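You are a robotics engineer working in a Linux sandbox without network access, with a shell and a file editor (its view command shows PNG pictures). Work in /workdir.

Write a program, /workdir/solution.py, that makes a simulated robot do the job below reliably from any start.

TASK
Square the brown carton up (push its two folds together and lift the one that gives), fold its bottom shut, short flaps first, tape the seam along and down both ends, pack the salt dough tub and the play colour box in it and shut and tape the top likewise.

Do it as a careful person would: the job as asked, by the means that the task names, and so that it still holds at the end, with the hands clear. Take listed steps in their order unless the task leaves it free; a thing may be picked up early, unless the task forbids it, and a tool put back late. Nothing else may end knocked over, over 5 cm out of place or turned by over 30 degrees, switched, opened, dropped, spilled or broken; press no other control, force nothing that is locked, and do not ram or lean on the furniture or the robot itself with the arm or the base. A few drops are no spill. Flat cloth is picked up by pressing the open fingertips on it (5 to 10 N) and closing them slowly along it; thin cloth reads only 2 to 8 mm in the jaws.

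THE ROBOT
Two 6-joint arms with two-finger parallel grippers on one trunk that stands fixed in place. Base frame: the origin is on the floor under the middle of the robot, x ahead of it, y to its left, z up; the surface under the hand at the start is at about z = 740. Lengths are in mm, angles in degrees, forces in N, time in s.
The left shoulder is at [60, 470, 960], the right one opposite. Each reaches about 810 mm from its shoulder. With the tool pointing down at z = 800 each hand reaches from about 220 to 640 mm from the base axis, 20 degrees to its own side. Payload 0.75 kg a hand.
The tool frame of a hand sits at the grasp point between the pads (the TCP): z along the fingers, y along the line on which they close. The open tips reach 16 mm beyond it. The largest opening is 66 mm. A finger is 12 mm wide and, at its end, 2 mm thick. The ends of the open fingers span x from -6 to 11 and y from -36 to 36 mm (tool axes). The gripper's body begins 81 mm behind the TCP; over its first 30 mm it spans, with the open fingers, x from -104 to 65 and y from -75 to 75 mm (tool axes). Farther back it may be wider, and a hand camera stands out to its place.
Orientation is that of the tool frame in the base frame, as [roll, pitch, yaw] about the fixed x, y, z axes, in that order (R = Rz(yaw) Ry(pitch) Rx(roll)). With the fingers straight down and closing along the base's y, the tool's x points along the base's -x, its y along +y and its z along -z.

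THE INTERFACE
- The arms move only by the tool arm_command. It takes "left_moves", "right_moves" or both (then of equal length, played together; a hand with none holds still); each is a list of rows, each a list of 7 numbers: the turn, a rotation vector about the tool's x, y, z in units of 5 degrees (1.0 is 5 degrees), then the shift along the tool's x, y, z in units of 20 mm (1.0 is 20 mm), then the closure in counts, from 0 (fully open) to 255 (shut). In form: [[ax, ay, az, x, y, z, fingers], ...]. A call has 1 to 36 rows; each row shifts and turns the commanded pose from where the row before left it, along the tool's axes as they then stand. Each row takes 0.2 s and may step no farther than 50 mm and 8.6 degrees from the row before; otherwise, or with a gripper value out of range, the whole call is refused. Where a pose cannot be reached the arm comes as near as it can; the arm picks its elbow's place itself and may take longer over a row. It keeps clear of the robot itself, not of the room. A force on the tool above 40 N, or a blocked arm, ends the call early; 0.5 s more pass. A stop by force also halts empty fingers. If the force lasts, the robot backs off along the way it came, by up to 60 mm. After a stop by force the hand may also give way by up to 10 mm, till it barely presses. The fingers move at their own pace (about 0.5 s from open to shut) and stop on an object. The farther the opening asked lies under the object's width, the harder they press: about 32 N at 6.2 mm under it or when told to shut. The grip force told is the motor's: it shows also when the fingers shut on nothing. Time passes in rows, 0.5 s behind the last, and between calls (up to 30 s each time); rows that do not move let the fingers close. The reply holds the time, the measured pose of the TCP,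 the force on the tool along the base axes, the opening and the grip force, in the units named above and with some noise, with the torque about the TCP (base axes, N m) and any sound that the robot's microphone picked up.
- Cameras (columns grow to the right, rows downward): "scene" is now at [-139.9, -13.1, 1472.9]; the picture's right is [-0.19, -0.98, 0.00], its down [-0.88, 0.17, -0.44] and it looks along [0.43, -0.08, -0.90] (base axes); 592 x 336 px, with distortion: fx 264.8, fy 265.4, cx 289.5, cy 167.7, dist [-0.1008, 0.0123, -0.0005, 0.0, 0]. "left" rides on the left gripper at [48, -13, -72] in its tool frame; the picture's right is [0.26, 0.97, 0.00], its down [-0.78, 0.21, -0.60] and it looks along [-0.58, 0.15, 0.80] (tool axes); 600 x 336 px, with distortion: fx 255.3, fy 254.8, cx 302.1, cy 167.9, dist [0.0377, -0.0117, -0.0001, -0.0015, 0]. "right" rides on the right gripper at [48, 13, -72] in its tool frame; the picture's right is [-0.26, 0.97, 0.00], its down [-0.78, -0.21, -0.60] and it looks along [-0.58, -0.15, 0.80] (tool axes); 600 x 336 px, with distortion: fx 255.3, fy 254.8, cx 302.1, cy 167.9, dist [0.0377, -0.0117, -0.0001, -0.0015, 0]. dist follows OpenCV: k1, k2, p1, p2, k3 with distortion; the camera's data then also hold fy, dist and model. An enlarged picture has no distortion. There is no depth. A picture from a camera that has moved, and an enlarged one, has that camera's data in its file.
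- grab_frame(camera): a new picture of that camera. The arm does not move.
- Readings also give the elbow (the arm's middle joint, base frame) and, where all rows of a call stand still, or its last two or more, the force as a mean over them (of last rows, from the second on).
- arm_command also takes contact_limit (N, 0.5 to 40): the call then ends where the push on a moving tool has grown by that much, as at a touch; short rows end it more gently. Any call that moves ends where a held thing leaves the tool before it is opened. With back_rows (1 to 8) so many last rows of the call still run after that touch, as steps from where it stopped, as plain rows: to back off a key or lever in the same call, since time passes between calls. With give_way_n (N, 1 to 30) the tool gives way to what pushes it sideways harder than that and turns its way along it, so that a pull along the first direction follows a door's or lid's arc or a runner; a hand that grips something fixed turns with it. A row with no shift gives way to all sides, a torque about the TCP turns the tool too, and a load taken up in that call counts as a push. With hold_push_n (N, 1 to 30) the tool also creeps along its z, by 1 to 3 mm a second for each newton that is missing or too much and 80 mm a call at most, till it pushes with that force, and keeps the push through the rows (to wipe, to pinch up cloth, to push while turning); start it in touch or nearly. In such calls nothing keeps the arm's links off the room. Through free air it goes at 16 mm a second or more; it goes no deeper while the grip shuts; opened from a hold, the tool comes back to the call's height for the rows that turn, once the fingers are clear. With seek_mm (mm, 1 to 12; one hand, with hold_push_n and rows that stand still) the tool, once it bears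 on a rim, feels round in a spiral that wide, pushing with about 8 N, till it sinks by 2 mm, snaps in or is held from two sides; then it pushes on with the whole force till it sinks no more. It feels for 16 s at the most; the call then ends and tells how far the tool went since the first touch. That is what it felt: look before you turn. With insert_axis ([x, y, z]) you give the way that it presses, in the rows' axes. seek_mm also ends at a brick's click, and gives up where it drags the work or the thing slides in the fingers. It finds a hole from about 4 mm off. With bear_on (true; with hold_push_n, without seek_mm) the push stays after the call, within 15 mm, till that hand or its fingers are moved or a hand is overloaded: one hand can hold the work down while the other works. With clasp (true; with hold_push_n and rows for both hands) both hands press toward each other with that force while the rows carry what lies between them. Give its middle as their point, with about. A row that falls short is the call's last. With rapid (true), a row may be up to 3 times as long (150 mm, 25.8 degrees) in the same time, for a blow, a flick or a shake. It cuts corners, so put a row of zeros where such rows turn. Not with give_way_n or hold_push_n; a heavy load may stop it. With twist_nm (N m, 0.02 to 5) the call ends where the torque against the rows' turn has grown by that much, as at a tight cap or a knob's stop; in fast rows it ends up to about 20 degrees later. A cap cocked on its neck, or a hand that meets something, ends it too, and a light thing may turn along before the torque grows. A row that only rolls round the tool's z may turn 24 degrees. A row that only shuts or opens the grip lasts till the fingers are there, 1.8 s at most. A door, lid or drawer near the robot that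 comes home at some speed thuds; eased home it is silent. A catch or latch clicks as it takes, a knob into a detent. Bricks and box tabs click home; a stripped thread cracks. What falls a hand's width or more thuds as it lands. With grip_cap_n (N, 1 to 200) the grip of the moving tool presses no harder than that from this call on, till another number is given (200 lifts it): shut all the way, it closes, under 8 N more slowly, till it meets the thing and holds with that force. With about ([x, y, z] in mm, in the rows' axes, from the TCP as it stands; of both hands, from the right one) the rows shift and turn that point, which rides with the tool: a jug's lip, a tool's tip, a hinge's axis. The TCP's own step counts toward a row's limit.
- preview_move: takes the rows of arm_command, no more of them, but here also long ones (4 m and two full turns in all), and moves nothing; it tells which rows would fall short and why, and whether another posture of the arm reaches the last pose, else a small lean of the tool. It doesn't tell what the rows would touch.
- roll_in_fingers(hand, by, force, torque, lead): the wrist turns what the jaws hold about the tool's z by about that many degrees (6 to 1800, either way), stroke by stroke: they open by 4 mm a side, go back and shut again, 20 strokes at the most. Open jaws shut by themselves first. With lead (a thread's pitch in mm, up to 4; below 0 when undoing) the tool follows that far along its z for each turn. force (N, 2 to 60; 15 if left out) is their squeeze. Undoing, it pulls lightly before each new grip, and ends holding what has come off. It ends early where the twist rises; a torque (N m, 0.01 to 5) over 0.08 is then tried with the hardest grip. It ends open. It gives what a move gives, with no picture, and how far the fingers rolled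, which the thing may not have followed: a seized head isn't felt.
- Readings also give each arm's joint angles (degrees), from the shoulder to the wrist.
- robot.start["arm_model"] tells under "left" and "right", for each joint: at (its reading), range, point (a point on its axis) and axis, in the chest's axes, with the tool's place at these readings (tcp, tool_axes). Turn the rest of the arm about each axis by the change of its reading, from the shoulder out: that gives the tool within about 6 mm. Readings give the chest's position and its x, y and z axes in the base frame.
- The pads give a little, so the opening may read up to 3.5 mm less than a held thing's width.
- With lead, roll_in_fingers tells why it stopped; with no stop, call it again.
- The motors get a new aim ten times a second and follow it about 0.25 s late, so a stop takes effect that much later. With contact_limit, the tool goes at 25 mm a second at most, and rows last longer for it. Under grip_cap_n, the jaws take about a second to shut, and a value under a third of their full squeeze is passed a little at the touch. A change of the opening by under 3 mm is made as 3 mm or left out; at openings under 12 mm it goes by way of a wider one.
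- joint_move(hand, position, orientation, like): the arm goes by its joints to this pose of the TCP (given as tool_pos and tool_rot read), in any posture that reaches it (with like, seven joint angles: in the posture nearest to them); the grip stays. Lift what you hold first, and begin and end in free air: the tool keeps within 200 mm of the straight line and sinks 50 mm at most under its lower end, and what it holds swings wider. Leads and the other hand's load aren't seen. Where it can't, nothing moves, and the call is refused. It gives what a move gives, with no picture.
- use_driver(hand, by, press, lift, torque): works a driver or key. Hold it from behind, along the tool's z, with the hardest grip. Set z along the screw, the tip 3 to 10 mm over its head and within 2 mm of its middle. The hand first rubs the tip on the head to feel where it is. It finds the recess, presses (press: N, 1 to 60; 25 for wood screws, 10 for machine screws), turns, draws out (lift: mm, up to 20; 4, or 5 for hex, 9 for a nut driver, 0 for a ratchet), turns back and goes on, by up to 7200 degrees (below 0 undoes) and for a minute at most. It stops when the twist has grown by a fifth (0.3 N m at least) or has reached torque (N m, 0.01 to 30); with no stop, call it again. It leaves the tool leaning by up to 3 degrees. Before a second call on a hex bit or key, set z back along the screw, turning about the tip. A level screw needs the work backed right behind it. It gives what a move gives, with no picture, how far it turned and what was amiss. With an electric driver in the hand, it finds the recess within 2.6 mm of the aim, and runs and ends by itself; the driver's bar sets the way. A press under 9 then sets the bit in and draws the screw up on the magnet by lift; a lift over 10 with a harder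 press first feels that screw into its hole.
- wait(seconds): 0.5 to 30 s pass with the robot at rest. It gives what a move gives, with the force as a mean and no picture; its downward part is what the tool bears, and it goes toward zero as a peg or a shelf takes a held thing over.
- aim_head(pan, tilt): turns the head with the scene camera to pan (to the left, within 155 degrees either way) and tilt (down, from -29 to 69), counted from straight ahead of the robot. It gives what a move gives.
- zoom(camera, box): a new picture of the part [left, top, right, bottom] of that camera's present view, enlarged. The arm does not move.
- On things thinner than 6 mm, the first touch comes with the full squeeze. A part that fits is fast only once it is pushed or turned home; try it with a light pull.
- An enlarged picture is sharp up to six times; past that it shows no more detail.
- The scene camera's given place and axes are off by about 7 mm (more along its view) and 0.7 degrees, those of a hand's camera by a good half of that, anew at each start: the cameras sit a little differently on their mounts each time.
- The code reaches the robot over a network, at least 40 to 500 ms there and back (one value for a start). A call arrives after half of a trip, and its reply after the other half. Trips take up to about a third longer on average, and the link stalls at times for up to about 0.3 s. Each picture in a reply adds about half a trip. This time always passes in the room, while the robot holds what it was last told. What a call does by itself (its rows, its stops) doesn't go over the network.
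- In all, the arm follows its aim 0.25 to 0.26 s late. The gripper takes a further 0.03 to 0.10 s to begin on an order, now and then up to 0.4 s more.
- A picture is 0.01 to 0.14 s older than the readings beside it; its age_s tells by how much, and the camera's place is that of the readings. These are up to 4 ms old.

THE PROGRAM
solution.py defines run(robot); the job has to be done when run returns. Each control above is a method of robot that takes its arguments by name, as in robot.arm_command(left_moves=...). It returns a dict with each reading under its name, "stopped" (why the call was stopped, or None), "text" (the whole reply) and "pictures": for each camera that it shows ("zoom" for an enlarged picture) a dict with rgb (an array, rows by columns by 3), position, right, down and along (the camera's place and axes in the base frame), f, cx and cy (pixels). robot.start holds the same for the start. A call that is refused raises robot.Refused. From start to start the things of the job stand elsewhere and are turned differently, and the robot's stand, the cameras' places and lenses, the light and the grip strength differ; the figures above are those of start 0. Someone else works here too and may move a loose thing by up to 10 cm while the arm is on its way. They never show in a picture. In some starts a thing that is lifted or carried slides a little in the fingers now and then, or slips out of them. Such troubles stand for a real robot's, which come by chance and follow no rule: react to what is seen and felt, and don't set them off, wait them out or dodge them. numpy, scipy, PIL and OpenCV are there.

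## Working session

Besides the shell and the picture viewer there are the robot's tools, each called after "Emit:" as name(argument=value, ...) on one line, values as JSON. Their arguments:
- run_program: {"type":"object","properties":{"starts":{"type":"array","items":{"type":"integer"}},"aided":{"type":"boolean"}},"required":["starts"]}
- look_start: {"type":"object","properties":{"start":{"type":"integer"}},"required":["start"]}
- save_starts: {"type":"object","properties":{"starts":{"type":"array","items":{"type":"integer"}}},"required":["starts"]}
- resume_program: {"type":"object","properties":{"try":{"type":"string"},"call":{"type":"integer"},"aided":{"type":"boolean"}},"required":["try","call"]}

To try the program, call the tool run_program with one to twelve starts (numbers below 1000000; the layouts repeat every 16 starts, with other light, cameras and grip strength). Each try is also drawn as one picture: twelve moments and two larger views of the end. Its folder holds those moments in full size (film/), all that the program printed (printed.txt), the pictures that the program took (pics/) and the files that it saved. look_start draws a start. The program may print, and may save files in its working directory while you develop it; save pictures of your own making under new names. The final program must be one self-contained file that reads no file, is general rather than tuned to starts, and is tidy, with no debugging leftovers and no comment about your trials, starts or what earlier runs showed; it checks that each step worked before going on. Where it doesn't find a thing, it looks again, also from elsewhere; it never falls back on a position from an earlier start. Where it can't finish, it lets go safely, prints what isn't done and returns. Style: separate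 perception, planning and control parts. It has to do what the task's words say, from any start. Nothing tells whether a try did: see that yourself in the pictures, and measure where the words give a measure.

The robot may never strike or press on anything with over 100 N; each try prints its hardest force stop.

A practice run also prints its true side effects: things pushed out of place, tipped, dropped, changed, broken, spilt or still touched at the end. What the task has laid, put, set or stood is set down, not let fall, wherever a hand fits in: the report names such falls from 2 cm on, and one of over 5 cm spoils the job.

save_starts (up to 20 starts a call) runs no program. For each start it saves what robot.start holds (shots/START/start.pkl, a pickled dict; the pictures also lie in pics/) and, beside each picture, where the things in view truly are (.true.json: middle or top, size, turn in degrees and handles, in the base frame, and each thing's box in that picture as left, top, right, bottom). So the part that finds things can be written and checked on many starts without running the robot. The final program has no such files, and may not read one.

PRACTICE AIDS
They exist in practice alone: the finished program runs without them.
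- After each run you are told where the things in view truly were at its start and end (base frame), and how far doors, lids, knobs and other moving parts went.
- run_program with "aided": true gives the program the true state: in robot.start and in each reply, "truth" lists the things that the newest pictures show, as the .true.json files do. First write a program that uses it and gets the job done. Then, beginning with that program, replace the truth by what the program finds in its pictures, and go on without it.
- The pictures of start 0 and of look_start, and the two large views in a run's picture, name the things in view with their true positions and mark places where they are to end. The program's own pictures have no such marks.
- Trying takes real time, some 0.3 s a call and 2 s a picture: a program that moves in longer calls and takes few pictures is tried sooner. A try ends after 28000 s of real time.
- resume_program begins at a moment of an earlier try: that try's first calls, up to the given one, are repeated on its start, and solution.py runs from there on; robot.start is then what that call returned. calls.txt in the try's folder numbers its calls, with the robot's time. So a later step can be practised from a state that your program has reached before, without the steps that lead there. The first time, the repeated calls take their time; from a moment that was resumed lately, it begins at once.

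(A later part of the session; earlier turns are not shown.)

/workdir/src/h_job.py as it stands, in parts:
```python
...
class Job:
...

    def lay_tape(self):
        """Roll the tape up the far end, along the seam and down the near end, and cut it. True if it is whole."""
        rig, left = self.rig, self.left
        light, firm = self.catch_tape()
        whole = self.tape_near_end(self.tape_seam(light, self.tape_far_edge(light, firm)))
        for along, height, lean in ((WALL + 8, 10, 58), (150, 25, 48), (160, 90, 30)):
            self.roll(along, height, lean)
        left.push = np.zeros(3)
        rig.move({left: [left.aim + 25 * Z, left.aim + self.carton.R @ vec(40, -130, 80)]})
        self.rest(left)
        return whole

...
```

Emit:
run_program(starts=[231,233,234,235,236,237,239,240,243,244], aided=true)

```text
start 231: the program ran to its end; ended at 1338 s after 684 calls; force stops 0; side effects: none; picture: runs/149_start231/film.png
truly, at the start (base frame, mm): brown carton middle [486.0, -39.0, 742.0], turned -114.0 degrees; salt dough tub middle [358.0, 200.0, 771.0], turned 104.0 degrees; brown carton inside top [447.0, -22.0, 813.0], turned -114.0 degrees; play colour box middle [471.0, 240.0, 765.0], turned -55.0 degrees; brown carton back bottom flap middle [352.0, -132.0, 751.0], turned to 0.0 degrees (shut 90.0, open 0.0); brown carton back wall middle [428.0, -167.0, 751.0], turned to 178.0 degrees (shut 90.0, open 0.0); brown carton front bottom flap middle [409.0, -5.0, 742.0], turned to 0.0 degrees (shut 90.0, open 0.0); brown carton left bottom flap middle [425.0, 21.0, 748.0], turned to 0.0 degrees (shut 90.0, open 0.0); brown carton back top flap middle [505.0, -201.0, 751.0], turned to 0.0 degrees (shut 90.0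, open 0.0); brown carton left wall middle [498.0, -12.0, 748.0], turned to 2.0 degrees (shut 90.0, open 0.0); brown carton front top flap middle [562.0, -73.0, 742.0], turned to 0.0 degrees (shut 90.0, open 0.0); brown carton left top flap middle [571.0, -44.0, 748.0], turned to 0.0 degrees (shut 90.0, open 0.0); noodle die middle [378.0, 450.0, 747.0], turned 90.0 degrees; pin cap middle [473.0, 450.0, 749.0], turned 90.0 degrees; red tape gun middle [527.0, -363.0, 769.0], turned 17.0 degrees; press piston middle [578.0, 445.0, 777.0], turned 90.0 degrees
truly, at the end (base frame, mm): brown carton middle [418.0, -64.0, 790.0], turned -46.0 degrees; noodle die middle [378.0, 450.0, 747.0], turned 90.0 degrees; brown carton right top flap middle [413.0, -165.0, 834.0], turned to 90.1 degrees (shut 90.0, open 0.0); brown carton back top flap middle [344.0, -143.0, 838.0], turned to 90.0 degrees (shut 90.0, open 0.0); pin cap middle [473.0, 450.0, 749.0], turned 90.0 degrees; brown carton back wall middle [318.0, -168.0, 790.0], turned to 92.2 degrees (shut 90.0, open 0.0); brown carton right wall middle [439.0, -189.0, 790.0], turned to 87.8 degrees (shut 90.0, open 0.0); red tape gun middle [525.0, -363.0, 769.0], turned 20.0 degrees; star die middle [388.0, 540.0, 747.0], turned 90.0 degrees; lever knob middle [483.0, 540.0, 757.0], turned 90.0 degrees; brown carton front top flap middle [393.0, -89.0, 838.0], turned to 90.3 degrees (shut 90.0, open 0.0); press piston middle [578.0, 445.0, 777.0], turned 90.0 degrees; brown carton left top flap middle [323.0, -67.0, 834.0], turned to 90.0 degrees (shut 90.0, open 0.0); press barrel middle [588.0, 535.0, 775.0], turned 90.0 degrees; brown carton left wall middle [298.0, -43.0, 790.0], turned to 87.8 degrees (shut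 90.0, open 0.0)
truly, parts that move: brown carton back bottom flap turns from 90 (shut) to 0 (open) degrees: 0 at the start, -6.7 to 90.4 on the way, 90 at the end; brown carton back wall turns from 90 (shut) to 0 (open) degrees: 178 at the start, 45 to 178 on the way, 92.2 at the end; brown carton front bottom flap turns from 90 (shut) to 0 (open) degrees: 0 at the start, -2.6 to 90.5 on the way, 90 at the end; brown carton left bottom flap turns from 90 (shut) to 0 (open) degrees: 0 at the start, -0.8 to 95.5 on the way, 89.7 at the end; brown carton back top flap turns from 90 (shut) to 0 (open) degrees: 0 at the start, -2.2 to 90.3 on the way, 90 at the end; brown carton left wall turns from 90 (shut) to 0 (open) degrees: 2 at the start, 2 to 135 on the way, 87.8 at the end; brown carton front top flap turns from 90 (shut) to 0 (open) degrees: 0 at the start, -1.2 to 90.4 on the way, 90.3 at the end; brown carton left top flap turns from 90 (shut) to 0 (open) degrees: 0 at the start, -1.4 to 94.2 on the way, 90 at the end

start 233: the program ran to its end; ended at 1123 s after 638 calls; force stops 0; side effects: none; picture: runs/149_start233/film.png
truly, at the start (base frame, mm): brown carton middle [283.0, -87.0, 742.0], turned -88.0 degrees; salt dough tub middle [347.0, 111.0, 771.0], turned 157.0 degrees; brown carton inside top [241.0, -89.0, 813.0], turned -88.0 degrees; play colour box middle [456.0, 36.0, 765.0], turned -143.0 degrees; carton leaflet middle [645.0, -233.0, 873.0], turned -90.0 degrees; brown carton back top flap middle [372.0, -224.0, 751.0], turned to 0.0 degrees (shut 90.0, open 0.0); brown carton back wall middle [289.0, -227.0, 751.0], turned to 178.0 degrees (shut 90.0, open 0.0); pin cap middle [373.0, 250.0, 749.0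], turned 90.0 degrees; noodle die middle [278.0, 250.0, 747.0], turned 90.0 degrees; press piston middle [478.0, 245.0, 777.0], turned 90.0 degrees; brown carton left top flap middle [362.0, -54.0, 748.0], turned to 0.0 degrees (shut 90.0, open 0.0); brown carton left wall middle [282.0, -57.0, 748.0], turned to 2.0 degrees (shut 90.0, open 0.0); red tape gun middle [442.0, -599.0, 769.0], turned 10.0 degrees; brown carton front top flap middle [367.0, -84.0, 742.0], turned to 0.0 degrees (shut 90.0, open 0.0); brown carton left bottom flap middle [202.0, -60.0, 748.0], turned to 0.0 degrees (shut 90.0, open 0.0); lever knob middle [383.0, 340.0, 757.0], turned 90.0 degrees
truly, at the end (base frame, mm): brown carton middle [406.0, -65.0, 790.0], turned -48.0 degrees; lever knob middle [383.0, 340.0, 757.0], turned 90.0 degrees; star die middle [288.0, 340.0, 747.0], turned 90.0 degrees; pin cap middle [373.0, 250.0, 749.0], turned 90.0 degrees; press barrel middle [488.0, 335.0, 775.0], turned 90.0 degrees; noodle die middle [278.0, 250.0, 747.0], turned 90.0 degrees; press stand middle [436.0, 465.0, 837.0], turned -90.0 degrees; press piston middle [478.0, 245.0, 777.0], turned 90.0 degrees; brown carton right top flap middle [397.0, -165.0, 834.0], turned to 90.1 degrees (shut 90.0, open 0.0); brown carton back top flap middle [329.0, -141.0, 838.0], turned to 90.2 degrees (shut 90.0, open 0.0); brown carton right wall middle [422.0, -191.0, 790.0], turned to 87.6 degrees (shut 90.0, open 0.0); brown carton back wall middle [303.0, -165.0, 790.0], turned to 92.4 degrees (shut 90.0, open 0.0); red tape gun middle [444.0, -592.0, 769.0], turned 9.0 degrees; pivot pin middle [393.0, 595.0, 780.0], turned 90.0 degrees; brown carton front top flap middle [379.0, -88.0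, 838.0], turned to 90.3 degrees (shut 90.0, open 0.0); pin block middle [393.0, 595.0, 762.0], turned -90.0 degrees
truly, parts that move: brown carton back top flap turns from 90 (shut) to 0 (open) degrees: 0 at the start, -2.3 to 90.4 on the way, 90.2 at the end; brown carton back wall turns from 90 (shut) to 0 (open) degrees: 178 at the start, 45 to 178 on the way, 92.4 at the end; brown carton left top flap turns from 90 (shut) to 0 (open) degrees: 0 at the start, -0.6 to 94.2 on the way, 90 at the end; brown carton left wall turns from 90 (shut) to 0 (open) degrees: 2 at the start, 2 to 135 on the way, 87.6 at the end; brown carton front top flap turns from 90 (shut) to 0 (open) degrees: 0 at the start, -1.3 to 90.3 on the way, 90.3 at the end; brown carton left bottom flap turns from 90 (shut) to 0 (open) degrees: 0 at the start, -1.3 to 97.6 on the way, 89.7 at the end; brown carton back bottom flap turns from 90 (shut) to 0 (open) degrees: 0 at the start, -11.1 to 90.4 on the way, 90 at the end; brown carton front bottom flap turns from 90 (shut) to 0 (open) degrees: 0 at the start, -2.2 to 90.4 on the way, 90 at the end

start 234: the program ran to its end; ended at 1204 s after 613 calls; force stops 0; side effects: none; picture: runs/149_start234/film.png
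truly, at the start (base frame, mm): brown carton middle [365.0, -69.0, 742.0], turned -111.0 degrees; salt dough tub middle [327.0, 167.0, 771.0], turned 158.0 degrees; brown carton inside top [326.0, -54.0, 813.0], turned -111.0 degrees; play colour box middle [461.0, 174.0, 765.0], turned 99.0 degrees; brown carton back wall middle [315.0, -199.0, 751.0], turned to 178.0 degrees (shut 90.0, open 0.0); brown carton left wall middle [376.0, -41.0, 748.0], turned to 2.0 degrees (shut 90.0, open 0.0); brown carton back bottom flap middle [237.0, -169.0, 751.0], turned to 0.0 degrees (shut 90.0, open 0.0); brown carton front bottom flap middle [287.0, -39.0, 742.0], turned to 0.0 degrees (shut 90.0, open 0.0); brown carton left bottom flap middle [301.0, -12.0, 748.0], turned to 0.0 degrees (shut 90.0, open 0.0); brown carton back top flap middle [393.0, -229.0, 751.0], turned to 0.0 degrees (shut 90.0, open 0.0); brown carton front top flap middle [443.0, -99.0, 742.0], turned to 0.0 degrees (shut 90.0, open 0.0); brown carton left top flap middle [451.0, -69.0, 748.0], turned to 0.0 degrees (shut 90.0, open 0.0); pin cap middle [373.0, 400.0, 749.0], turned 90.0 degrees; press piston middle [478.0, 395.0, 777.0], turned 90.0 degrees; noodle die middle [278.0, 400.0, 747.0], turned 90.0 degrees; red tape gun middle [417.0, -396.0, 769.0], turned 27.0 degrees
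truly, at the end (base frame, mm): brown carton middle [396.0, -59.0, 790.0], turned -47.0 degrees; red tape gun middle [422.0, -391.0, 769.0], turned 25.0 degrees; pin cap middle [373.0, 400.0, 749.0], turned 90.0 degrees; noodle die middle [278.0, 400.0, 747.0], turned 90.0 degrees; press piston middle [478.0, 395.0, 777.0], turned 90.0 degrees; lever knob middle [383.0, 490.0, 757.0], turned 90.0 degrees; star die middle [288.0, 490.0, 747.0], turned 90.0 degrees; brown carton right top flap middle [390.0, -160.0, 833.0], turned to 91.6 degrees (shut 90.0, open 0.0); brown carton back top flap middle [321.0, -137.0, 838.0], turned to 90.2 degrees (shut 90.0, open 0.0); brown carton right wall middle [415.0, -185.0, 790.0], turned to 87.8 degrees (shut 90.0, open 0.0); press barrel middle [488.0, 485.0, 775.0], turned 90.0 degrees; brown carton back wall middle [295.0, -161.0, 790.0], turned to 92.2 degrees (shut 90.0, open 0.0); brown carton front top flap middle [370.0, -84.0, 838.0], turned to 90.3 degrees (shut 90.0, open 0.0); press stand middle [435.0, 615.0, 837.0], turned -90.0 degrees; brown carton left top flap middle [301.0, -61.0, 834.0], turned to 90.0 degrees (shut 90.0, open 0.0); dough press leaflet middle [697.0, 425.0, 873.0], turned -90.0 degrees
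truly, parts that move: brown carton back wall turns from 90 (shut) to 0 (open) degrees: 178 at the start, 45 to 178 on the way, 92.2 at the end; brown carton left wall turns from 90 (shut) to 0 (open) degrees: 2 at the start, 2 to 135 on the way, 87.8 at the end; brown carton back bottom flap turns from 90 (shut) to 0 (open) degrees: 0 at the start, -11.2 to 90.4 on the way, 90 at the end; brown carton front bottom flap turns from 90 (shut) to 0 (open) degrees: 0 at the start, -2.3 to 90.4 on the way, 90 at the end; brown carton left bottom flap turns from 90 (shut) to 0 (open) degrees: 0 at the start, -0.5 to 99.2 on the way, 89.7 at the end; brown carton back top flap turns from 90 (shut) to 0 (open) degrees: 0 at the start, -2.1 to 90.4 on the way, 90.2 at the end; brown carton front top flap turns from 90 (shut) to 0 (open) degrees: 0 at the start, -1.3 to 90.4 on the way, 90.3 at the end; brown carton left top flap turns from 90 (shut) to 0 (open) degrees: 0 at the start, -1.1 to 97.6 on the way, 90 at the end

start 235: the program ran to its end; ended at 1214 s after 636 calls; force stops 0; side effects: none; picture: runs/149_start235/film.png
truly, at the start (base frame, mm): brown carton middle [403.0, -195.0, 742.0], turned -90.0 degrees; salt dough tub middle [414.0, 79.0, 771.0], turned 88.0 degrees; brown carton inside top [361.0, -195.0, 813.0], turned -90.0 degrees; play colour box middle [519.0, -40.0, 765.0], turned -175.0 degrees; brown carton back wall middle [403.0, -335.0, 751.0], turned to 178.0 degrees (shut 90.0, open 0.0); brown carton back top flap middle [487.0, -335.0, 751.0], turned to 0.0 degrees (shut 90.0, open 0.0); brown carton back bottom flap middle [319.0, -335.0, 751.0], turned to 0.0 degrees (shut 90.0, open 0.0); red tape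 gun middle [442.0, -571.0, 769.0], turned 10.0 degrees; noodle die middle [328.0, 250.0, 747.0], turned 90.0 degrees; pin cap middle [423.0, 250.0, 749.0], turned 90.0 degrees; brown carton left bottom flap middle [323.0, -165.0, 748.0], turned to 0.0 degrees (shut 90.0, open 0.0); brown carton left wall middle [403.0, -165.0, 748.0], turned to 2.0 degrees (shut 90.0, open 0.0); press piston middle [528.0, 245.0, 777.0], turned 90.0 degrees; brown carton front top flap middle [487.0, -195.0, 742.0], turned to 0.0 degrees (shut 90.0, open 0.0); brown carton front bottom flap middle [319.0, -195.0, 742.0], turned to 0.0 degrees (shut 90.0, open 0.0); brown carton left top flap middle [483.0, -165.0, 748.0], turned to 0.0 degrees (shut 90.0, open 0.0)
truly, at the end (base frame, mm): brown carton middle [394.0, -67.0, 790.0], turned -47.0 degrees; star die middle [338.0, 340.0, 747.0], turned 90.0 degrees; lever knob middle [433.0, 340.0, 757.0], turned 90.0 degrees; noodle die middle [328.0, 250.0, 747.0], turned 90.0 degrees; pin cap middle [423.0, 250.0, 749.0], turned 90.0 degrees; brown carton right top flap middle [387.0, -167.0, 834.0], turned to 90.0 degrees (shut 90.0, open 0.0); press barrel middle [538.0, 335.0, 775.0], turned 90.0 degrees; brown carton back top flap middle [318.0, -143.0, 838.0], turned to 90.2 degrees (shut 90.0, open 0.0); press stand middle [486.0, 465.0, 837.0], turned -90.0 degrees; brown carton right wall middle [412.0, -192.0, 790.0], turned to 87.8 degrees (shut 90.0, open 0.0); red tape gun middle [452.0, -572.0, 769.0], turned 10.0 degrees; press piston middle [528.0, 245.0, 777.0], turned 90.0 degrees; brown carton back wall middle [292.0, -168.0, 790.0], turned to 92.2 degrees (shut 90.0, open 0.0); pivot pin middle [443.0, 595.0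, 780.0], turned 90.0 degrees; brown carton front top flap middle [368.0, -91.0, 838.0], turned to 90.3 degrees (shut 90.0, open 0.0); catch dish middle [328.0, 590.0, 751.0], turned 90.0 degrees
truly, parts that move: brown carton back wall turns from 90 (shut) to 0 (open) degrees: 178 at the start, 45 to 178 on the way, 92.2 at the end; brown carton back top flap turns from 90 (shut) to 0 (open) degrees: 0 at the start, -2 to 90.4 on the way, 90.2 at the end; brown carton back bottom flap turns from 90 (shut) to 0 (open) degrees: 0 at the start, -10.8 to 90.4 on the way, 90 at the end; brown carton left bottom flap turns from 90 (shut) to 0 (open) degrees: 0 at the start, -0.4 to 102.4 on the way, 89.7 at the end; brown carton left wall turns from 90 (shut) to 0 (open) degrees: 2 at the start, 2 to 135 on the way, 87.8 at the end; brown carton front top flap turns from 90 (shut) to 0 (open) degrees: 0 at the start, -2.5 to 90.4 on the way, 90.3 at the end; brown carton front bottom flap turns from 90 (shut) to 0 (open) degrees: 0 at the start, 0 to 90.4 on the way, 90 at the end; brown carton left top flap turns from 90 (shut) to 0 (open) degrees: 0 at the start, -0.7 to 95.2 on the way, 90 at the end

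start 236: the program ran to its end; ended at 1028 s after 671 calls; force stops 0; side effects: none; picture: runs/149_start236/film.png
truly, at the start (base frame, mm): brown carton middle [403.0, 5.0, 742.0], turned -90.0 degrees; salt dough tub middle [442.0, 196.0, 771.0], turned 13.0 degrees; brown carton inside top [361.0, 5.0, 813.0], turned -90.0 degrees; play colour box middle [466.0, 296.0, 765.0], turned -91.0 degrees; brown carton back bottom flap middle [319.0, -135.0, 751.0], turned to 0.0 degrees (shut 90.0, open 0.0); brown carton front bottom flap middle [319.0, 5.0, 742.0], turned to 0.0 degrees (shut 90.0, open 0.0); brown carton left bottom flap middle [323.0, 35.0, 748.0], turned to 0.0 degrees (shut 90.0, open 0.0); brown carton back wall middle [403.0, -135.0, 751.0], turned to 178.0 degrees (shut 90.0, open 0.0); brown carton left wall middle [403.0, 35.0, 748.0], turned to 2.0 degrees (shut 90.0, open 0.0); brown carton back top flap middle [487.0, -135.0, 751.0], turned to 0.0 degrees (shut 90.0, open 0.0); brown carton front top flap middle [487.0, 5.0, 742.0], turned to 0.0 degrees (shut 90.0, open 0.0); brown carton left top flap middle [483.0, 35.0, 748.0], turned to 0.0 degrees (shut 90.0, open 0.0); noodle die middle [328.0, 450.0, 747.0], turned 90.0 degrees; pin cap middle [423.0, 450.0, 749.0], turned 90.0 degrees; press piston middle [528.0, 445.0, 777.0], turned 90.0 degrees; red tape gun middle [442.0, -371.0, 769.0], turned 10.0 degrees
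truly, at the end (base frame, mm): brown carton middle [393.0, -61.0, 790.0], turned -45.0 degrees; noodle die middle [328.0, 450.0, 747.0], turned 90.0 degrees; red tape gun middle [448.0, -380.0, 769.0], turned 1.0 degrees; pin cap middle [423.0, 450.0, 749.0], turned 90.0 degrees; brown carton right top flap middle [390.0, -159.0, 834.0], turned to 90.0 degrees (shut 90.0, open 0.0); brown carton back top flap middle [318.0, -138.0, 838.0], turned to 89.9 degrees (shut 90.0, open 0.0); brown carton right wall middle [415.0, -184.0, 790.0], turned to 89.6 degrees (shut 90.0, open 0.0); star die middle [338.0, 540.0, 747.0], turned 90.0 degrees; press piston middle [528.0, 445.0, 777.0], turned 90.0 degrees; brown carton back wall middle [293.0, -164.0, 790.0], turned to 90.4 degrees (shut 90.0, open 0.0); lever knob middle [433.0, 540.0, 757.0], turned 90.0 degrees; brown carton front top flap middle [368.0, -86.0, 838.0], turned to 90.3 degrees (shut 90.0, open 0.0); press barrel middle [538.0, 535.0, 775.0], turned 90.0 degrees; brown carton left top flap middle [296.0, -66.0, 834.0], turned to 90.0 degrees (shut 90.0, open 0.0); brown carton left wall middle [271.0, -41.0, 790.0], turned to 89.6 degrees (shut 90.0, open 0.0); press stand middle [486.0, 665.0, 837.0], turned -90.0 degrees
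truly, parts that move: brown carton back bottom flap turns from 90 (shut) to 0 (open) degrees: 0 at the start, -8.4 to 90.3 on the way, 90 at the end; brown carton front bottom flap turns from 90 (shut) to 0 (open) degrees: 0 at the start, -2.3 to 90.4 on the way, 90 at the end; brown carton left bottom flap turns from 90 (shut) to 0 (open) degrees: 0 at the start, -2 to 93.1 on the way, 89.7 at the end; brown carton back wall turns from 90 (shut) to 0 (open) degrees: 178 at the start, 45 to 178 on the way, 90.4 at the end; brown carton left wall turns from 90 (shut) to 0 (open) degrees: 2 at the start, 2 to 135 on the way, 89.6 at the end; brown carton back top flap turns from 90 (shut) to 0 (open) degrees: 0 at the start, -0.9 to 90.4 on the way, 89.9 at the end; brown carton front top flap turns from 90 (shut) to 0 (open) degrees: 0 at the start, -2.3 to 90.4 on the way, 90.3 at the end; brown carton left top flap turns from 90 (shut) to 0 (open) degrees: 0 at the start, -0.8 to 91.3 on the way, 90 at the end

start 237: the program ran to its end; ended at 1109 s after 684 calls; force stops 0; side effects: none; picture: runs/149_start237/film.png
truly, at the start (base frame, mm): brown carton middle [472.0, -160.0, 742.0], turned -115.0 degrees; salt dough tub middle [321.0, 33.0, 771.0], turned 117.0 degrees; brown carton inside top [434.0, -142.0, 813.0], turned -115.0 degrees; play colour box middle [523.0, 30.0, 765.0], turned 80.0 degrees; brown carton back bottom flap middle [337.0, -252.0, 751.0], turned to 0.0 degrees (shut 90.0, open 0.0); brown carton front bottom flap middle [396.0, -125.0, 742.0], turned to 0.0 degrees (shut 90.0, open 0.0); brown carton left bottom flap middle [412.0, -99.0, 748.0], turned to 0.0 degrees (shut 90.0, open 0.0); brown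 carton back wall middle [413.0, -287.0, 751.0], turned to 178.0 degrees (shut 90.0, open 0.0); noodle die middle [328.0, 300.0, 747.0], turned 90.0 degrees; pin cap middle [423.0, 300.0, 749.0], turned 90.0 degrees; brown carton left wall middle [485.0, -133.0, 748.0], turned to 2.0 degrees (shut 90.0, open 0.0); press piston middle [528.0, 295.0, 777.0], turned 90.0 degrees; brown carton back top flap middle [489.0, -322.0, 751.0], turned to 0.0 degrees (shut 90.0, open 0.0); brown carton front top flap middle [548.0, -195.0, 742.0], turned to 0.0 degrees (shut 90.0, open 0.0); brown carton left top flap middle [557.0, -166.0, 748.0], turned to 0.0 degrees (shut 90.0, open 0.0); star die middle [338.0, 390.0, 747.0], turned 90.0 degrees
truly, at the end (base frame, mm): brown carton middle [396.0, -62.0, 790.0], turned -47.0 degrees; noodle die middle [328.0, 300.0, 747.0], turned 90.0 degrees; star die middle [338.0, 390.0, 747.0], turned 90.0 degrees; lever knob middle [433.0, 390.0, 757.0], turned 90.0 degrees; pin cap middle [423.0, 300.0, 749.0], turned 90.0 degrees; red tape gun middle [444.0, -493.0, 769.0], turned 1.0 degrees; brown carton right top flap middle [390.0, -163.0, 834.0], turned to 90.0 degrees (shut 90.0, open 0.0); brown carton back top flap middle [322.0, -140.0, 838.0], turned to 90.2 degrees (shut 90.0, open 0.0); press piston middle [528.0, 295.0, 777.0], turned 90.0 degrees; brown carton right wall middle [416.0, -187.0, 790.0], turned to 87.5 degrees (shut 90.0, open 0.0); press barrel middle [538.0, 385.0, 775.0], turned 90.0 degrees; brown carton back wall middle [296.0, -165.0, 790.0], turned to 92.5 degrees (shut 90.0, open 0.0); press stand middle [486.0, 515.0, 837.0], turned -90.0 degrees; brown carton front top flap middle [370.0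, -86.0, 838.0], turned to 90.3 degrees (shut 90.0, open 0.0); brown carton left top flap middle [301.0, -64.0, 834.0], turned to 90.0 degrees (shut 90.0, open 0.0); pivot pin middle [443.0, 645.0, 780.0], turned 90.0 degrees
truly, parts that move: brown carton back bottom flap turns from 90 (shut) to 0 (open) degrees: 0 at the start, -9.5 to 90.3 on the way, 90 at the end; brown carton front bottom flap turns from 90 (shut) to 0 (open) degrees: 0 at the start, -2.1 to 90.4 on the way, 90 at the end; brown carton left bottom flap turns from 90 (shut) to 0 (open) degrees: 0 at the start, -1 to 95.5 on the way, 89.7 at the end; brown carton back wall turns from 90 (shut) to 0 (open) degrees: 178 at the start, 45 to 178 on the way, 92.5 at the end; brown carton left wall turns from 90 (shut) to 0 (open) degrees: 2 at the start, 2 to 135 on the way, 87.5 at the end; brown carton back top flap turns from 90 (shut) to 0 (open) degrees: 0 at the start, -3 to 90.4 on the way, 90.2 at the end; brown carton front top flap turns from 90 (shut) to 0 (open) degrees: 0 at the start, -2.3 to 90.4 on the way, 90.3 at the end; brown carton left top flap turns from 90 (shut) to 0 (open) degrees: 0 at the start, -0.8 to 90 on the way, 90 at the end

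start 239: the program ran to its end; ended at 1122 s after 629 calls; force stops 0; side effects: none; picture: runs/149_start239/film.png
truly, at the start (base frame, mm): salt dough tub middle [492.0, 74.0, 771.0], turned 126.0 degrees; brown carton inside top [471.0, -100.0, 813.0], turned -101.0 degrees; play colour box middle [373.0, 150.0, 765.0], turned -126.0 degrees; brown carton back bottom flap middle [404.0, -230.0, 751.0], turned to 0.0 degrees (shut 90.0, open 0.0); brown carton back wall middle [486.0, -246.0, 751.0], turned to 178.0 degrees (shut 90.0, open 0.0); brown carton left bottom flap middle [439.0, -64.0, 748.0], turned to 0.0 degrees (shut 90.0, open 0.0); brown carton front bottom flap middle [430.0, -93.0, 742.0], turned to 0.0 degrees (shut 90.0, open 0.0); noodle die middle [378.0, 350.0, 747.0], turned 90.0 degrees; red tape gun middle [473.0, -427.0, 769.0], turned 20.0 degrees; brown carton left wall middle [518.0, -79.0, 748.0], turned to 2.0 degrees (shut 90.0, open 0.0); brown carton back top flap middle [568.0, -262.0, 751.0], turned to 0.0 degrees (shut 90.0, open 0.0); pin cap middle [473.0, 350.0, 749.0], turned 90.0 degrees; brown carton front top flap middle [595.0, -124.0, 742.0], turned to 0.0 degrees (shut 90.0, open 0.0); brown carton left top flap middle [597.0, -94.0, 748.0], turned to 0.0 degrees (shut 90.0, open 0.0); press piston middle [578.0, 345.0, 777.0], turned 90.0 degrees; star die middle [388.0, 440.0, 747.0], turned 90.0 degrees
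truly, at the end (base frame, mm): brown carton middle [414.0, -65.0, 790.0], turned -46.0 degrees; noodle die middle [378.0, 350.0, 747.0], turned 90.0 degrees; star die middle [388.0, 440.0, 747.0], turned 90.0 degrees; red tape gun middle [477.0, -427.0, 769.0], turned 19.0 degrees; pin cap middle [473.0, 350.0, 749.0], turned 90.0 degrees; brown carton right top flap middle [410.0, -165.0, 834.0], turned to 90.1 degrees (shut 90.0, open 0.0); brown carton back top flap middle [340.0, -144.0, 838.0], turned to 90.2 degrees (shut 90.0, open 0.0); lever knob middle [483.0, 440.0, 757.0], turned 90.0 degrees; brown carton back wall middle [315.0, -169.0, 790.0], turned to 92.2 degrees (shut 90.0, open 0.0); brown carton right wall middle [435.0, -190.0, 790.0], turned to 87.8 degrees (shut 90.0, open 0.0); press piston middle [578.0, 345.0, 777.0], turned 90.0 degrees; press barrel middle [588.0, 435.0, 775.0], turned 90.0 degrees; brown carton front top flap middle [389.0, -90.0, 838.0], turned to 90.3 degrees (shut 90.0, open 0.0); brown carton left top flap middle [319.0, -69.0, 834.0], turned to 90.0 degrees (shut 90.0, open 0.0); press stand middle [535.0, 565.0, 837.0], turned -90.0 degrees; brown carton left wall middle [294.0, -44.0, 790.0], turned to 87.8 degrees (shut 90.0, open 0.0)
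truly, parts that move: brown carton back bottom flap turns from 90 (shut) to 0 (open) degrees: 0 at the start, -9.1 to 90.4 on the way, 90 at the end; brown carton back wall turns from 90 (shut) to 0 (open) degrees: 178 at the start, 45 to 178 on the way, 92.2 at the end; brown carton left bottom flap turns from 90 (shut) to 0 (open) degrees: 0 at the start, -1.1 to 98.2 on the way, 89.7 at the end; brown carton front bottom flap turns from 90 (shut) to 0 (open) degrees: 0 at the start, -1.5 to 90.4 on the way, 90 at the end; brown carton left wall turns from 90 (shut) to 0 (open) degrees: 2 at the start, 2 to 135 on the way, 87.8 at the end; brown carton back top flap turns from 90 (shut) to 0 (open) degrees: 0 at the start, -2.8 to 90.3 on the way, 90.2 at the end; brown carton front top flap turns from 90 (shut) to 0 (open) degrees: 0 at the start, -2.8 to 90.3 on the way, 90.3 at the end; brown carton left top flap turns from 90 (shut) to 0 (open) degrees: 0 at the start, -1.5 to 94.8 on the way, 90 at the end

start 240: the program ran to its end; ended at 982 s after 596 calls; force stops 0; side effects: none; picture: runs/149_start240/film.png
truly, at the start (base frame, mm): brown carton middle [472.0, -96.0, 742.0], turned -92.0 degrees; salt dough tub middle [300.0, 72.0, 771.0], turned 142.0 degrees; brown carton inside top [430.0, -95.0, 813.0], turned -92.0 degrees; play colour box middle [466.0, 128.0, 765.0], turned -179.0 degrees; brown carton left bottom flap middle [393.0, -63.0, 748.0], turned to 0.0 degrees (shut 90.0, open 0.0); brown carton front bottom flap middle [388.0, -93.0, 742.0], turned to 0.0 degrees (shut 90.0, open 0.0); brown carton left wall middle [473.0, -66.0, 748.0], turned to 2.0 degrees (shut 90.0, open 0.0); brown carton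 back bottom flap middle [384.0, -233.0, 751.0], turned to 0.0 degrees (shut 90.0, open 0.0); noodle die middle [328.0, 350.0, 747.0], turned 90.0 degrees; brown carton left top flap middle [552.0, -68.0, 748.0], turned to 0.0 degrees (shut 90.0, open 0.0); pin cap middle [423.0, 350.0, 749.0], turned 90.0 degrees; brown carton back wall middle [468.0, -236.0, 751.0], turned to 178.0 degrees (shut 90.0, open 0.0); brown carton front top flap middle [555.0, -98.0, 742.0], turned to 0.0 degrees (shut 90.0, open 0.0); press piston middle [528.0, 345.0, 777.0], turned 90.0 degrees; brown carton back top flap middle [551.0, -238.0, 751.0], turned to 0.0 degrees (shut 90.0, open 0.0); star die middle [338.0, 440.0, 747.0], turned 90.0 degrees
truly, at the end (base frame, mm): brown carton middle [400.0, -67.0, 790.0], turned -47.0 degrees; noodle die middle [328.0, 350.0, 747.0], turned 90.0 degrees; red tape gun middle [439.0, -424.0, 769.0], turned 12.0 degrees; pin cap middle [423.0, 350.0, 749.0], turned 90.0 degrees; star die middle [338.0, 440.0, 747.0], turned 90.0 degrees; lever knob middle [433.0, 440.0, 757.0], turned 90.0 degrees; brown carton right top flap middle [393.0, -168.0, 834.0], turned to 90.0 degrees (shut 90.0, open 0.0); brown carton back top flap middle [325.0, -145.0, 838.0], turned to 90.2 degrees (shut 90.0, open 0.0); press piston middle [528.0, 345.0, 777.0], turned 90.0 degrees; brown carton right wall middle [418.0, -193.0, 790.0], turned to 87.6 degrees (shut 90.0, open 0.0); brown carton back wall middle [299.0, -169.0, 790.0], turned to 92.4 degrees (shut 90.0, open 0.0); press barrel middle [538.0, 435.0, 775.0], turned 90.0 degrees; brown carton front top flap middle [374.0, -92.0, 838.0], turned to 90.3 degrees (shut 90.0, open 0.0); press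 stand middle [486.0, 565.0, 837.0], turned -90.0 degrees; brown carton left top flap middle [306.0, -69.0, 834.0], turned to 90.0 degrees (shut 90.0, open 0.0); brown carton left wall middle [280.0, -43.0, 790.0], turned to 87.6 degrees (shut 90.0, open 0.0)
truly, parts that move: brown carton left bottom flap turns from 90 (shut) to 0 (open) degrees: 0 at the start, -0.9 to 99.5 on the way, 89.7 at the end; brown carton front bottom flap turns from 90 (shut) to 0 (open) degrees: 0 at the start, -1.5 to 90.4 on the way, 90 at the end; brown carton left wall turns from 90 (shut) to 0 (open) degrees: 2 at the start, 2 to 135 on the way, 87.6 at the end; brown carton back bottom flap turns from 90 (shut) to 0 (open) degrees: 0 at the start, -10.6 to 90.4 on the way, 90 at the end; brown carton left top flap turns from 90 (shut) to 0 (open) degrees: 0 at the start, -0.5 to 95.6 on the way, 90 at the end; brown carton back wall turns from 90 (shut) to 0 (open) degrees: 178 at the start, 45 to 178 on the way, 92.4 at the end; brown carton front top flap turns from 90 (shut) to 0 (open) degrees: 0 at the start, -2.5 to 90.3 on the way, 90.3 at the end; brown carton back top flap turns from 90 (shut) to 0 (open) degrees: 0 at the start, -1.7 to 90.4 on the way, 90.2 at the end

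start 243: the program ran to its end; ended at 980 s after 622 calls; force stops 0; side effects: none; picture: runs/149_start243/film.png
truly, at the start (base frame, mm): brown carton middle [466.0, -113.0, 742.0], turned -77.0 degrees; salt dough tub middle [433.0, 96.0, 771.0], turned 100.0 degrees; brown carton inside top [425.0, -122.0, 813.0], turned -77.0 degrees; play colour box middle [479.0, 200.0, 765.0], turned 19.0 degrees; brown carton back bottom flap middle [416.0, -268.0, 751.0], turned to 0.0 degrees (shut 90.0, open 0.0); brown carton front bottom flap middle [384.0, -132.0, 742.0], turned to 0.0 degrees (shut 90.0, open 0.0); brown carton left bottom flap middle [381.0, -102.0, 748.0], turned to 0.0 degrees (shut 90.0, open 0.0); brown carton back wall middle [498.0, -249.0, 751.0], turned to 178.0 degrees (shut 90.0, open 0.0); brown carton left wall middle [459.0, -83.0, 748.0], turned to 2.0 degrees (shut 90.0, open 0.0); brown carton back top flap middle [579.0, -230.0, 751.0], turned to 0.0 degrees (shut 90.0, open 0.0); brown carton left top flap middle [537.0, -65.0, 748.0], turned to 0.0 degrees (shut 90.0, open 0.0); brown carton front top flap middle [547.0, -94.0, 742.0], turned to 0.0 degrees (shut 90.0, open 0.0); red tape gun middle [458.0, -443.0, 769.0], turned -3.0 degrees; noodle die middle [328.0, 350.0, 747.0], turned 90.0 degrees; pin cap middle [423.0, 350.0, 749.0], turned 90.0 degrees; press piston middle [528.0, 345.0, 777.0], turned 90.0 degrees
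truly, at the end (base frame, mm): brown carton middle [392.0, -62.0, 790.0], turned -46.0 degrees; noodle die middle [328.0, 350.0, 747.0], turned 90.0 degrees; pin cap middle [423.0, 350.0, 749.0], turned 90.0 degrees; star die middle [338.0, 440.0, 747.0], turned 90.0 degrees; red tape gun middle [455.0, -443.0, 769.0], turned -8.0 degrees; lever knob middle [433.0, 440.0, 757.0], turned 90.0 degrees; brown carton right top flap middle [388.0, -161.0, 834.0], turned to 90.0 degrees (shut 90.0, open 0.0); press piston middle [528.0, 345.0, 777.0], turned 90.0 degrees; brown carton back top flap middle [317.0, -140.0, 838.0], turned to 90.1 degrees (shut 90.0, open 0.0); brown carton right wall middle [413.0, -186.0, 790.0], turned to 88.9 degrees (shut 90.0, open 0.0); brown carton back wall middle [292.0, -165.0, 790.0], turned to 91.1 degrees (shut 90.0, open 0.0); press barrel middle [538.0, 435.0, 775.0], turned 90.0 degrees; brown carton front top flap middle [367.0, -87.0, 838.0], turned to 90.3 degrees (shut 90.0, open 0.0); press stand middle [486.0, 565.0, 837.0], turned -90.0 degrees; brown carton left top flap middle [296.0, -66.0, 834.0], turned to 90.0 degrees (shut 90.0, open 0.0); brown carton left wall middle [271.0, -41.0, 790.0], turned to 88.9 degrees (shut 90.0, open 0.0)
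truly, parts that move: brown carton back bottom flap turns from 90 (shut) to 0 (open) degrees: 0 at the start, -10 to 90.4 on the way, 90 at the end; brown carton front bottom flap turns from 90 (shut) to 0 (open) degrees: 0 at the start, -2.3 to 90.4 on the way, 90 at the end; brown carton left bottom flap turns from 90 (shut) to 0 (open) degrees: 0 at the start, -1.1 to 100.7 on the way, 89.7 at the end; brown carton back wall turns from 90 (shut) to 0 (open) degrees: 178 at the start, 45 to 178 on the way, 91.1 at the end; brown carton left wall turns from 90 (shut) to 0 (open) degrees: 2 at the start, 2 to 135 on the way, 88.9 at the end; brown carton back top flap turns from 90 (shut) to 0 (open) degrees: 0 at the start, -1.5 to 90.4 on the way, 90.1 at the end; brown carton left top flap turns from 90 (shut) to 0 (open) degrees: 0 at the start, -1 to 91.2 on the way, 90 at the end; brown carton front top flap turns from 90 (shut) to 0 (open) degrees: 0 at the start, -3.7 to 90.4 on the way, 90.3 at the end

start 244: the program ran to its end; ended at 961 s after 572 calls; force stops 0; side effects: none; picture: runs/149_start244/film.png
truly, at the start (base frame, mm): brown carton middle [405.0, 51.0, 742.0], turned -97.0 degrees; salt dough tub middle [414.0, 316.0, 771.0], turned 116.0 degrees; brown carton inside top [363.0, 56.0, 813.0], turned -97.0 degrees; play colour box middle [372.0, 217.0, 765.0], turned -7.0 degrees; brown carton back bottom flap middle [304.0, -77.0, 751.0], turned to 0.0 degrees (shut 90.0, open 0.0); brown carton back wall middle [387.0, -88.0, 751.0], turned to 178.0 degrees (shut 90.0, open 0.0); brown carton front bottom flap middle [322.0, 62.0, 742.0], turned to 0.0 degrees (shut 90.0, open 0.0); brown carton left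 bottom flap middle [330.0, 91.0, 748.0], turned to 0.0 degrees (shut 90.0, open 0.0); brown carton back top flap middle [471.0, -99.0, 751.0], turned to 0.0 degrees (shut 90.0, open 0.0); brown carton left wall middle [409.0, 81.0, 748.0], turned to 2.0 degrees (shut 90.0, open 0.0); press piston middle [478.0, 445.0, 777.0], turned 90.0 degrees; pin cap middle [373.0, 450.0, 749.0], turned 90.0 degrees; brown carton front top flap middle [488.0, 40.0, 742.0], turned to 0.0 degrees (shut 90.0, open 0.0); brown carton left top flap middle [488.0, 71.0, 748.0], turned to 0.0 degrees (shut 90.0, open 0.0); noodle die middle [278.0, 450.0, 747.0], turned 90.0 degrees; carton leaflet middle [625.0, -40.0, 873.0], turned -101.0 degrees
truly, at the end (base frame, mm): brown carton middle [406.0, -74.0, 790.0], turned -49.0 degrees; pin cap middle [373.0, 450.0, 749.0], turned 90.0 degrees; noodle die middle [278.0, 450.0, 747.0], turned 90.0 degrees; red tape gun middle [464.0, -371.0, 769.0], turned -2.0 degrees; press piston middle [478.0, 445.0, 777.0], turned 90.0 degrees; brown carton right top flap middle [396.0, -174.0, 834.0], turned to 90.0 degrees (shut 90.0, open 0.0); brown carton back top flap middle [328.0, -149.0, 838.0], turned to 90.2 degrees (shut 90.0, open 0.0); brown carton right wall middle [421.0, -200.0, 790.0], turned to 87.6 degrees (shut 90.0, open 0.0); brown carton back wall middle [302.0, -173.0, 790.0], turned to 92.4 degrees (shut 90.0, open 0.0); lever knob middle [383.0, 540.0, 757.0], turned 90.0 degrees; star die middle [288.0, 540.0, 747.0], turned 90.0 degrees; press barrel middle [488.0, 535.0, 775.0], turned 90.0 degrees; brown carton front top flap middle [379.0, -97.0, 838.0], turned to 90.3 degrees (shut 90.0, open 0.0); brown carton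 left top flap middle [311.0, -73.0, 834.0], turned to 90.0 degrees (shut 90.0, open 0.0); press stand middle [435.0, 665.0, 837.0], turned -90.0 degrees; dough press leaflet middle [697.0, 475.0, 873.0], turned -90.0 degrees
truly, parts that move: brown carton back bottom flap turns from 90 (shut) to 0 (open) degrees: 0 at the start, -11.5 to 90.4 on the way, 90 at the end; brown carton back wall turns from 90 (shut) to 0 (open) degrees: 178 at the start, 45 to 178 on the way, 92.4 at the end; brown carton front bottom flap turns from 90 (shut) to 0 (open) degrees: 0 at the start, -1.9 to 90.4 on the way, 90 at the end; brown carton left bottom flap turns from 90 (shut) to 0 (open) degrees: 0 at the start, -0.8 to 99.8 on the way, 89.7 at the end; brown carton back top flap turns from 90 (shut) to 0 (open) degrees: 0 at the start, -2.4 to 90.4 on the way, 90.2 at the end; brown carton left wall turns from 90 (shut) to 0 (open) degrees: 2 at the start, 2 to 135 on the way, 87.6 at the end; brown carton front top flap turns from 90 (shut) to 0 (open) degrees: 0 at the start, -1.1 to 90.3 on the way, 90.3 at the end; brown carton left top flap turns from 90 (shut) to 0 (open) degrees: 0 at the start, -0.7 to 94.4 on the way, 90 at the end
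```

```bash
cd /workdir; for d in runs/149_*; do echo "--- $(basename $d)"; grep -h "BACK OFF\|lay_tape\|taped\|lift_fold\|DONE\|FAIL\|topple\|fetch_gun\|REACH\|inside" $d/log.txt | cut -c1-130 | awk '{$1=$1};1' | tr '\n' ';' | sed 's/taped //g; s/lay_tape/LT/g' | cut -c1-900; echo; done
```

```text
--- 149_start231
134 lift_fold 2 6.1 -> NO;163 lift_fold 2 6.9 -> up;334 LT True [(160, 90)];348 seam 0.354;351 near 0.461;352 far 0.349;441 seam 0.008;485 inside True (array([ 44.2, -23. , -11. ]), 0);508 inside True (array([-10.2, -3.9, -19. ]), 4);REACH left leave_flap:1853 4;REACH left rest:1586 4;663 LT True [(-107, 30), (100, 8), (160, 90)];677 seam 0.36;680 near 0.348;681 far 0.297;DONE 1338.0;

--- 149_start233
164 lift_fold 2 6.1 -> up;334 LT True [(160, 90)];348 seam 0.357;351 near 0.274;352 far 0.198;406 seam 0.003;443 inside True (array([ 53.3, -18.9, -11. ]), 0);467 inside True (array([-11.1, -13.2, -20. ]), 4);617 LT True [(-118, -2), (95, 7), (160, 90)];631 seam 0.347;634 near 0.165;635 far 0.18;DONE 1122.4;

--- 149_start234
67 BACK OFF ('check_hold:1620', ('the salt dough tub is not in the hand',));146 lift_fold 2 6.1 -> up;315 LT True [(160, 90)];329 seam 0.36;332 near 0.273;333 far 0.209;385 seam 0.006;420 inside True (array([ 54. , -13.8, -11. ]), 0);444 inside True (array([-10.1, -13.1, -20. ]), 4);592 LT True [(-109, 30), (123, 10), (160, 90)];606 seam 0.356;609 near 0.164;610 far 0.183;DONE 1204.0;

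--- 149_start235
153 lift_fold 2 6.1 -> up;319 LT True [(160, 90)];333 seam 0.327;336 near 0.431;337 far 0.319;389 seam 0.007;429 inside True (array([ 58.1, -17.7, -11. ]), 0);463 inside True (array([ -7., -14., -20.]), 4);615 LT True [(-109, 30), (101, 7), (160, 90)];629 seam 0.33;632 near 0.208;633 far 0.381;DONE 1214.2;

--- 149_start236
104 lift_fold 2 6.1 -> NO;130 lift_fold 2 6.9 -> up;302 LT True [(160, 90)];316 seam 0.383;319 near 0.41;320 far 0.332;433 seam 0.01;471 inside True (array([ 54. , -19.8, -11. ]), 0);497 inside True (array([-10. , -11.8, -19. ]), 5);650 LT True [(-107, 30), (101, 10), (160, 90)];664 seam 0.378;667 near 0.252;668 far 0.294;DONE 1027.5;

--- 149_start237
146 lift_fold 2 6.1 -> up;325 LT True [(160, 90)];339 seam 0.356;342 near 0.476;343 far 0.386;420 seam 0.03;447 BACK OFF ('check_hold:1620', ('the salt dough tub is not in the hand',));454 inside False (array([171.4, 77.4, -19. ]), 0);477 inside True (array([ 56. , -12.7, -11. ]), 0);503 inside True (array([-14.2, -10.4, -19. ]), 5);663 LT True [(-111, 30), (93, 8), (160, 90)];677 seam 0.359;680 near 0.207;681 far 0.416;DONE 1109.2;

--- 149_start239
65 BACK OFF ('check_hold:1620', ('the salt dough tub is not in the hand',));144 lift_fold 2 6.1 -> up;315 LT True [(160, 90)];329 seam 0.358;332 near 0.351;333 far 0.53;388 seam 0.005;429 inside True (array([ 59.1, -17.7, -11. ]), 0);454 inside True (array([-11.2, -8.1, -20. ]), 5);608 LT True [(-107, 30), (95, 8), (160, 90)];622 seam 0.359;625 near 0.279;626 far 0.347;DONE 1121.5;

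--- 149_start240
131 lift_fold 2 6.1 -> up;296 LT True [(160, 90)];310 seam 0.387;313 near 0.457;314 far 0.384;371 seam 0.008;406 inside True (array([ 49.3, -22. , -11. ]), 0);428 inside True (array([-12.2, -10.1, -20. ]), 5);575 LT True [(-111, 30), (160, 90)];589 seam 0.381;592 near 0.205;593 far 0.362;DONE 981.7;

--- 149_start243
135 lift_fold 2 6.1 -> up;314 LT True [(160, 90)];328 seam 0.365;331 near 0.425;332 far 0.529;388 seam 0.021;425 inside True (array([ 55.9, -10.7, -11. ]), 0);452 inside True (array([-11. , -14.4, -20. ]), 5);601 LT True [(97, 5), (160, 90)];615 seam 0.353;618 near 0.224;619 far 0.395;DONE 979.6;

--- 149_start244
112 lift_fold 2 6.1 -> up;276 LT True [(160, 90)];290 seam 0.402;293 near 0.23;294 far 0.355;351 seam 0.016;385 inside True (array([ 58.4, -18.5, -11. ]), 0);409 inside True (array([-10.3, -11.4, -20. ]), 4);551 LT True [(-114, 30), (96, 8), (160, 90)];565 seam 0.386;568 near 0.178;569 far 0.209;DONE 961.0;
```

```bash
cd /workdir && python3 dev/near.py 149 2>&1 | cut -c1-220 | awk '{ if (length($0)>150) print; else print $1,$2,$3,$6,$9,$12,$15 }'
```

```text
149 231 329 T113,3,34 T113,2,30 T112,5,30 T114,6,7
149 231 658 T115,4,36 T117,-2,29 T115,0,31 T116,0,6
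149 233 329 T115,4,41 T114,6,41 T115,2,38 T116,2,13
149 233 612 T116,2,38 T113,2,40 T114,-1,37 T114,0,12
149 234 310 T113,6,41 T114,6,37 T114,5,37 T115,5,15
149 234 587 T113,0,42 T112,-3,39 T113,-3,40 T114,-3,17
149 235 314 T115,1,40 T115,0,38 T116,0,38 T114,0,16
149 235 610 T116,0,34 T114,-5,35 T115,-4,36 T116,-6,11
149 236 297 T115,8,40 T117,6,33 T116,8,34 T118,9,10
149 236 645 T115,9,42 T114,6,37 T116,7,37 T115,10,14
149 237 320 T115,3,41 T114,4,40 T115,2,37 T115,2,13
149 237 658 T113,1,41 T114,0,36 T114,0,35 T113,0,15
149 239 310 T115,5,42 T114,0,37 T113,-1,39 T114,0,19
149 239 603 T114,0,36 T113,-2,33 T114,-1,34 T112,0,12
149 240 291 T113,0,39 T114,0,39 T115,0,39 T113,-2,16
149 240 570 T115,-2,41 T112,-1,43 T114,-2,42 T113,-1,21
149 243 309 T115,10,37 T114,10,37 T115,10,37 T115,7,11
149 243 596 T116,12,39 T113,11,41 T115,9,39 T114,7,16
149 244 271 T113,4,42 T112,4,43 T115,5,41 T115,2,19
149 244 546 T114,1,38 T114,3,38 T114,2,36 T114,2,13
```

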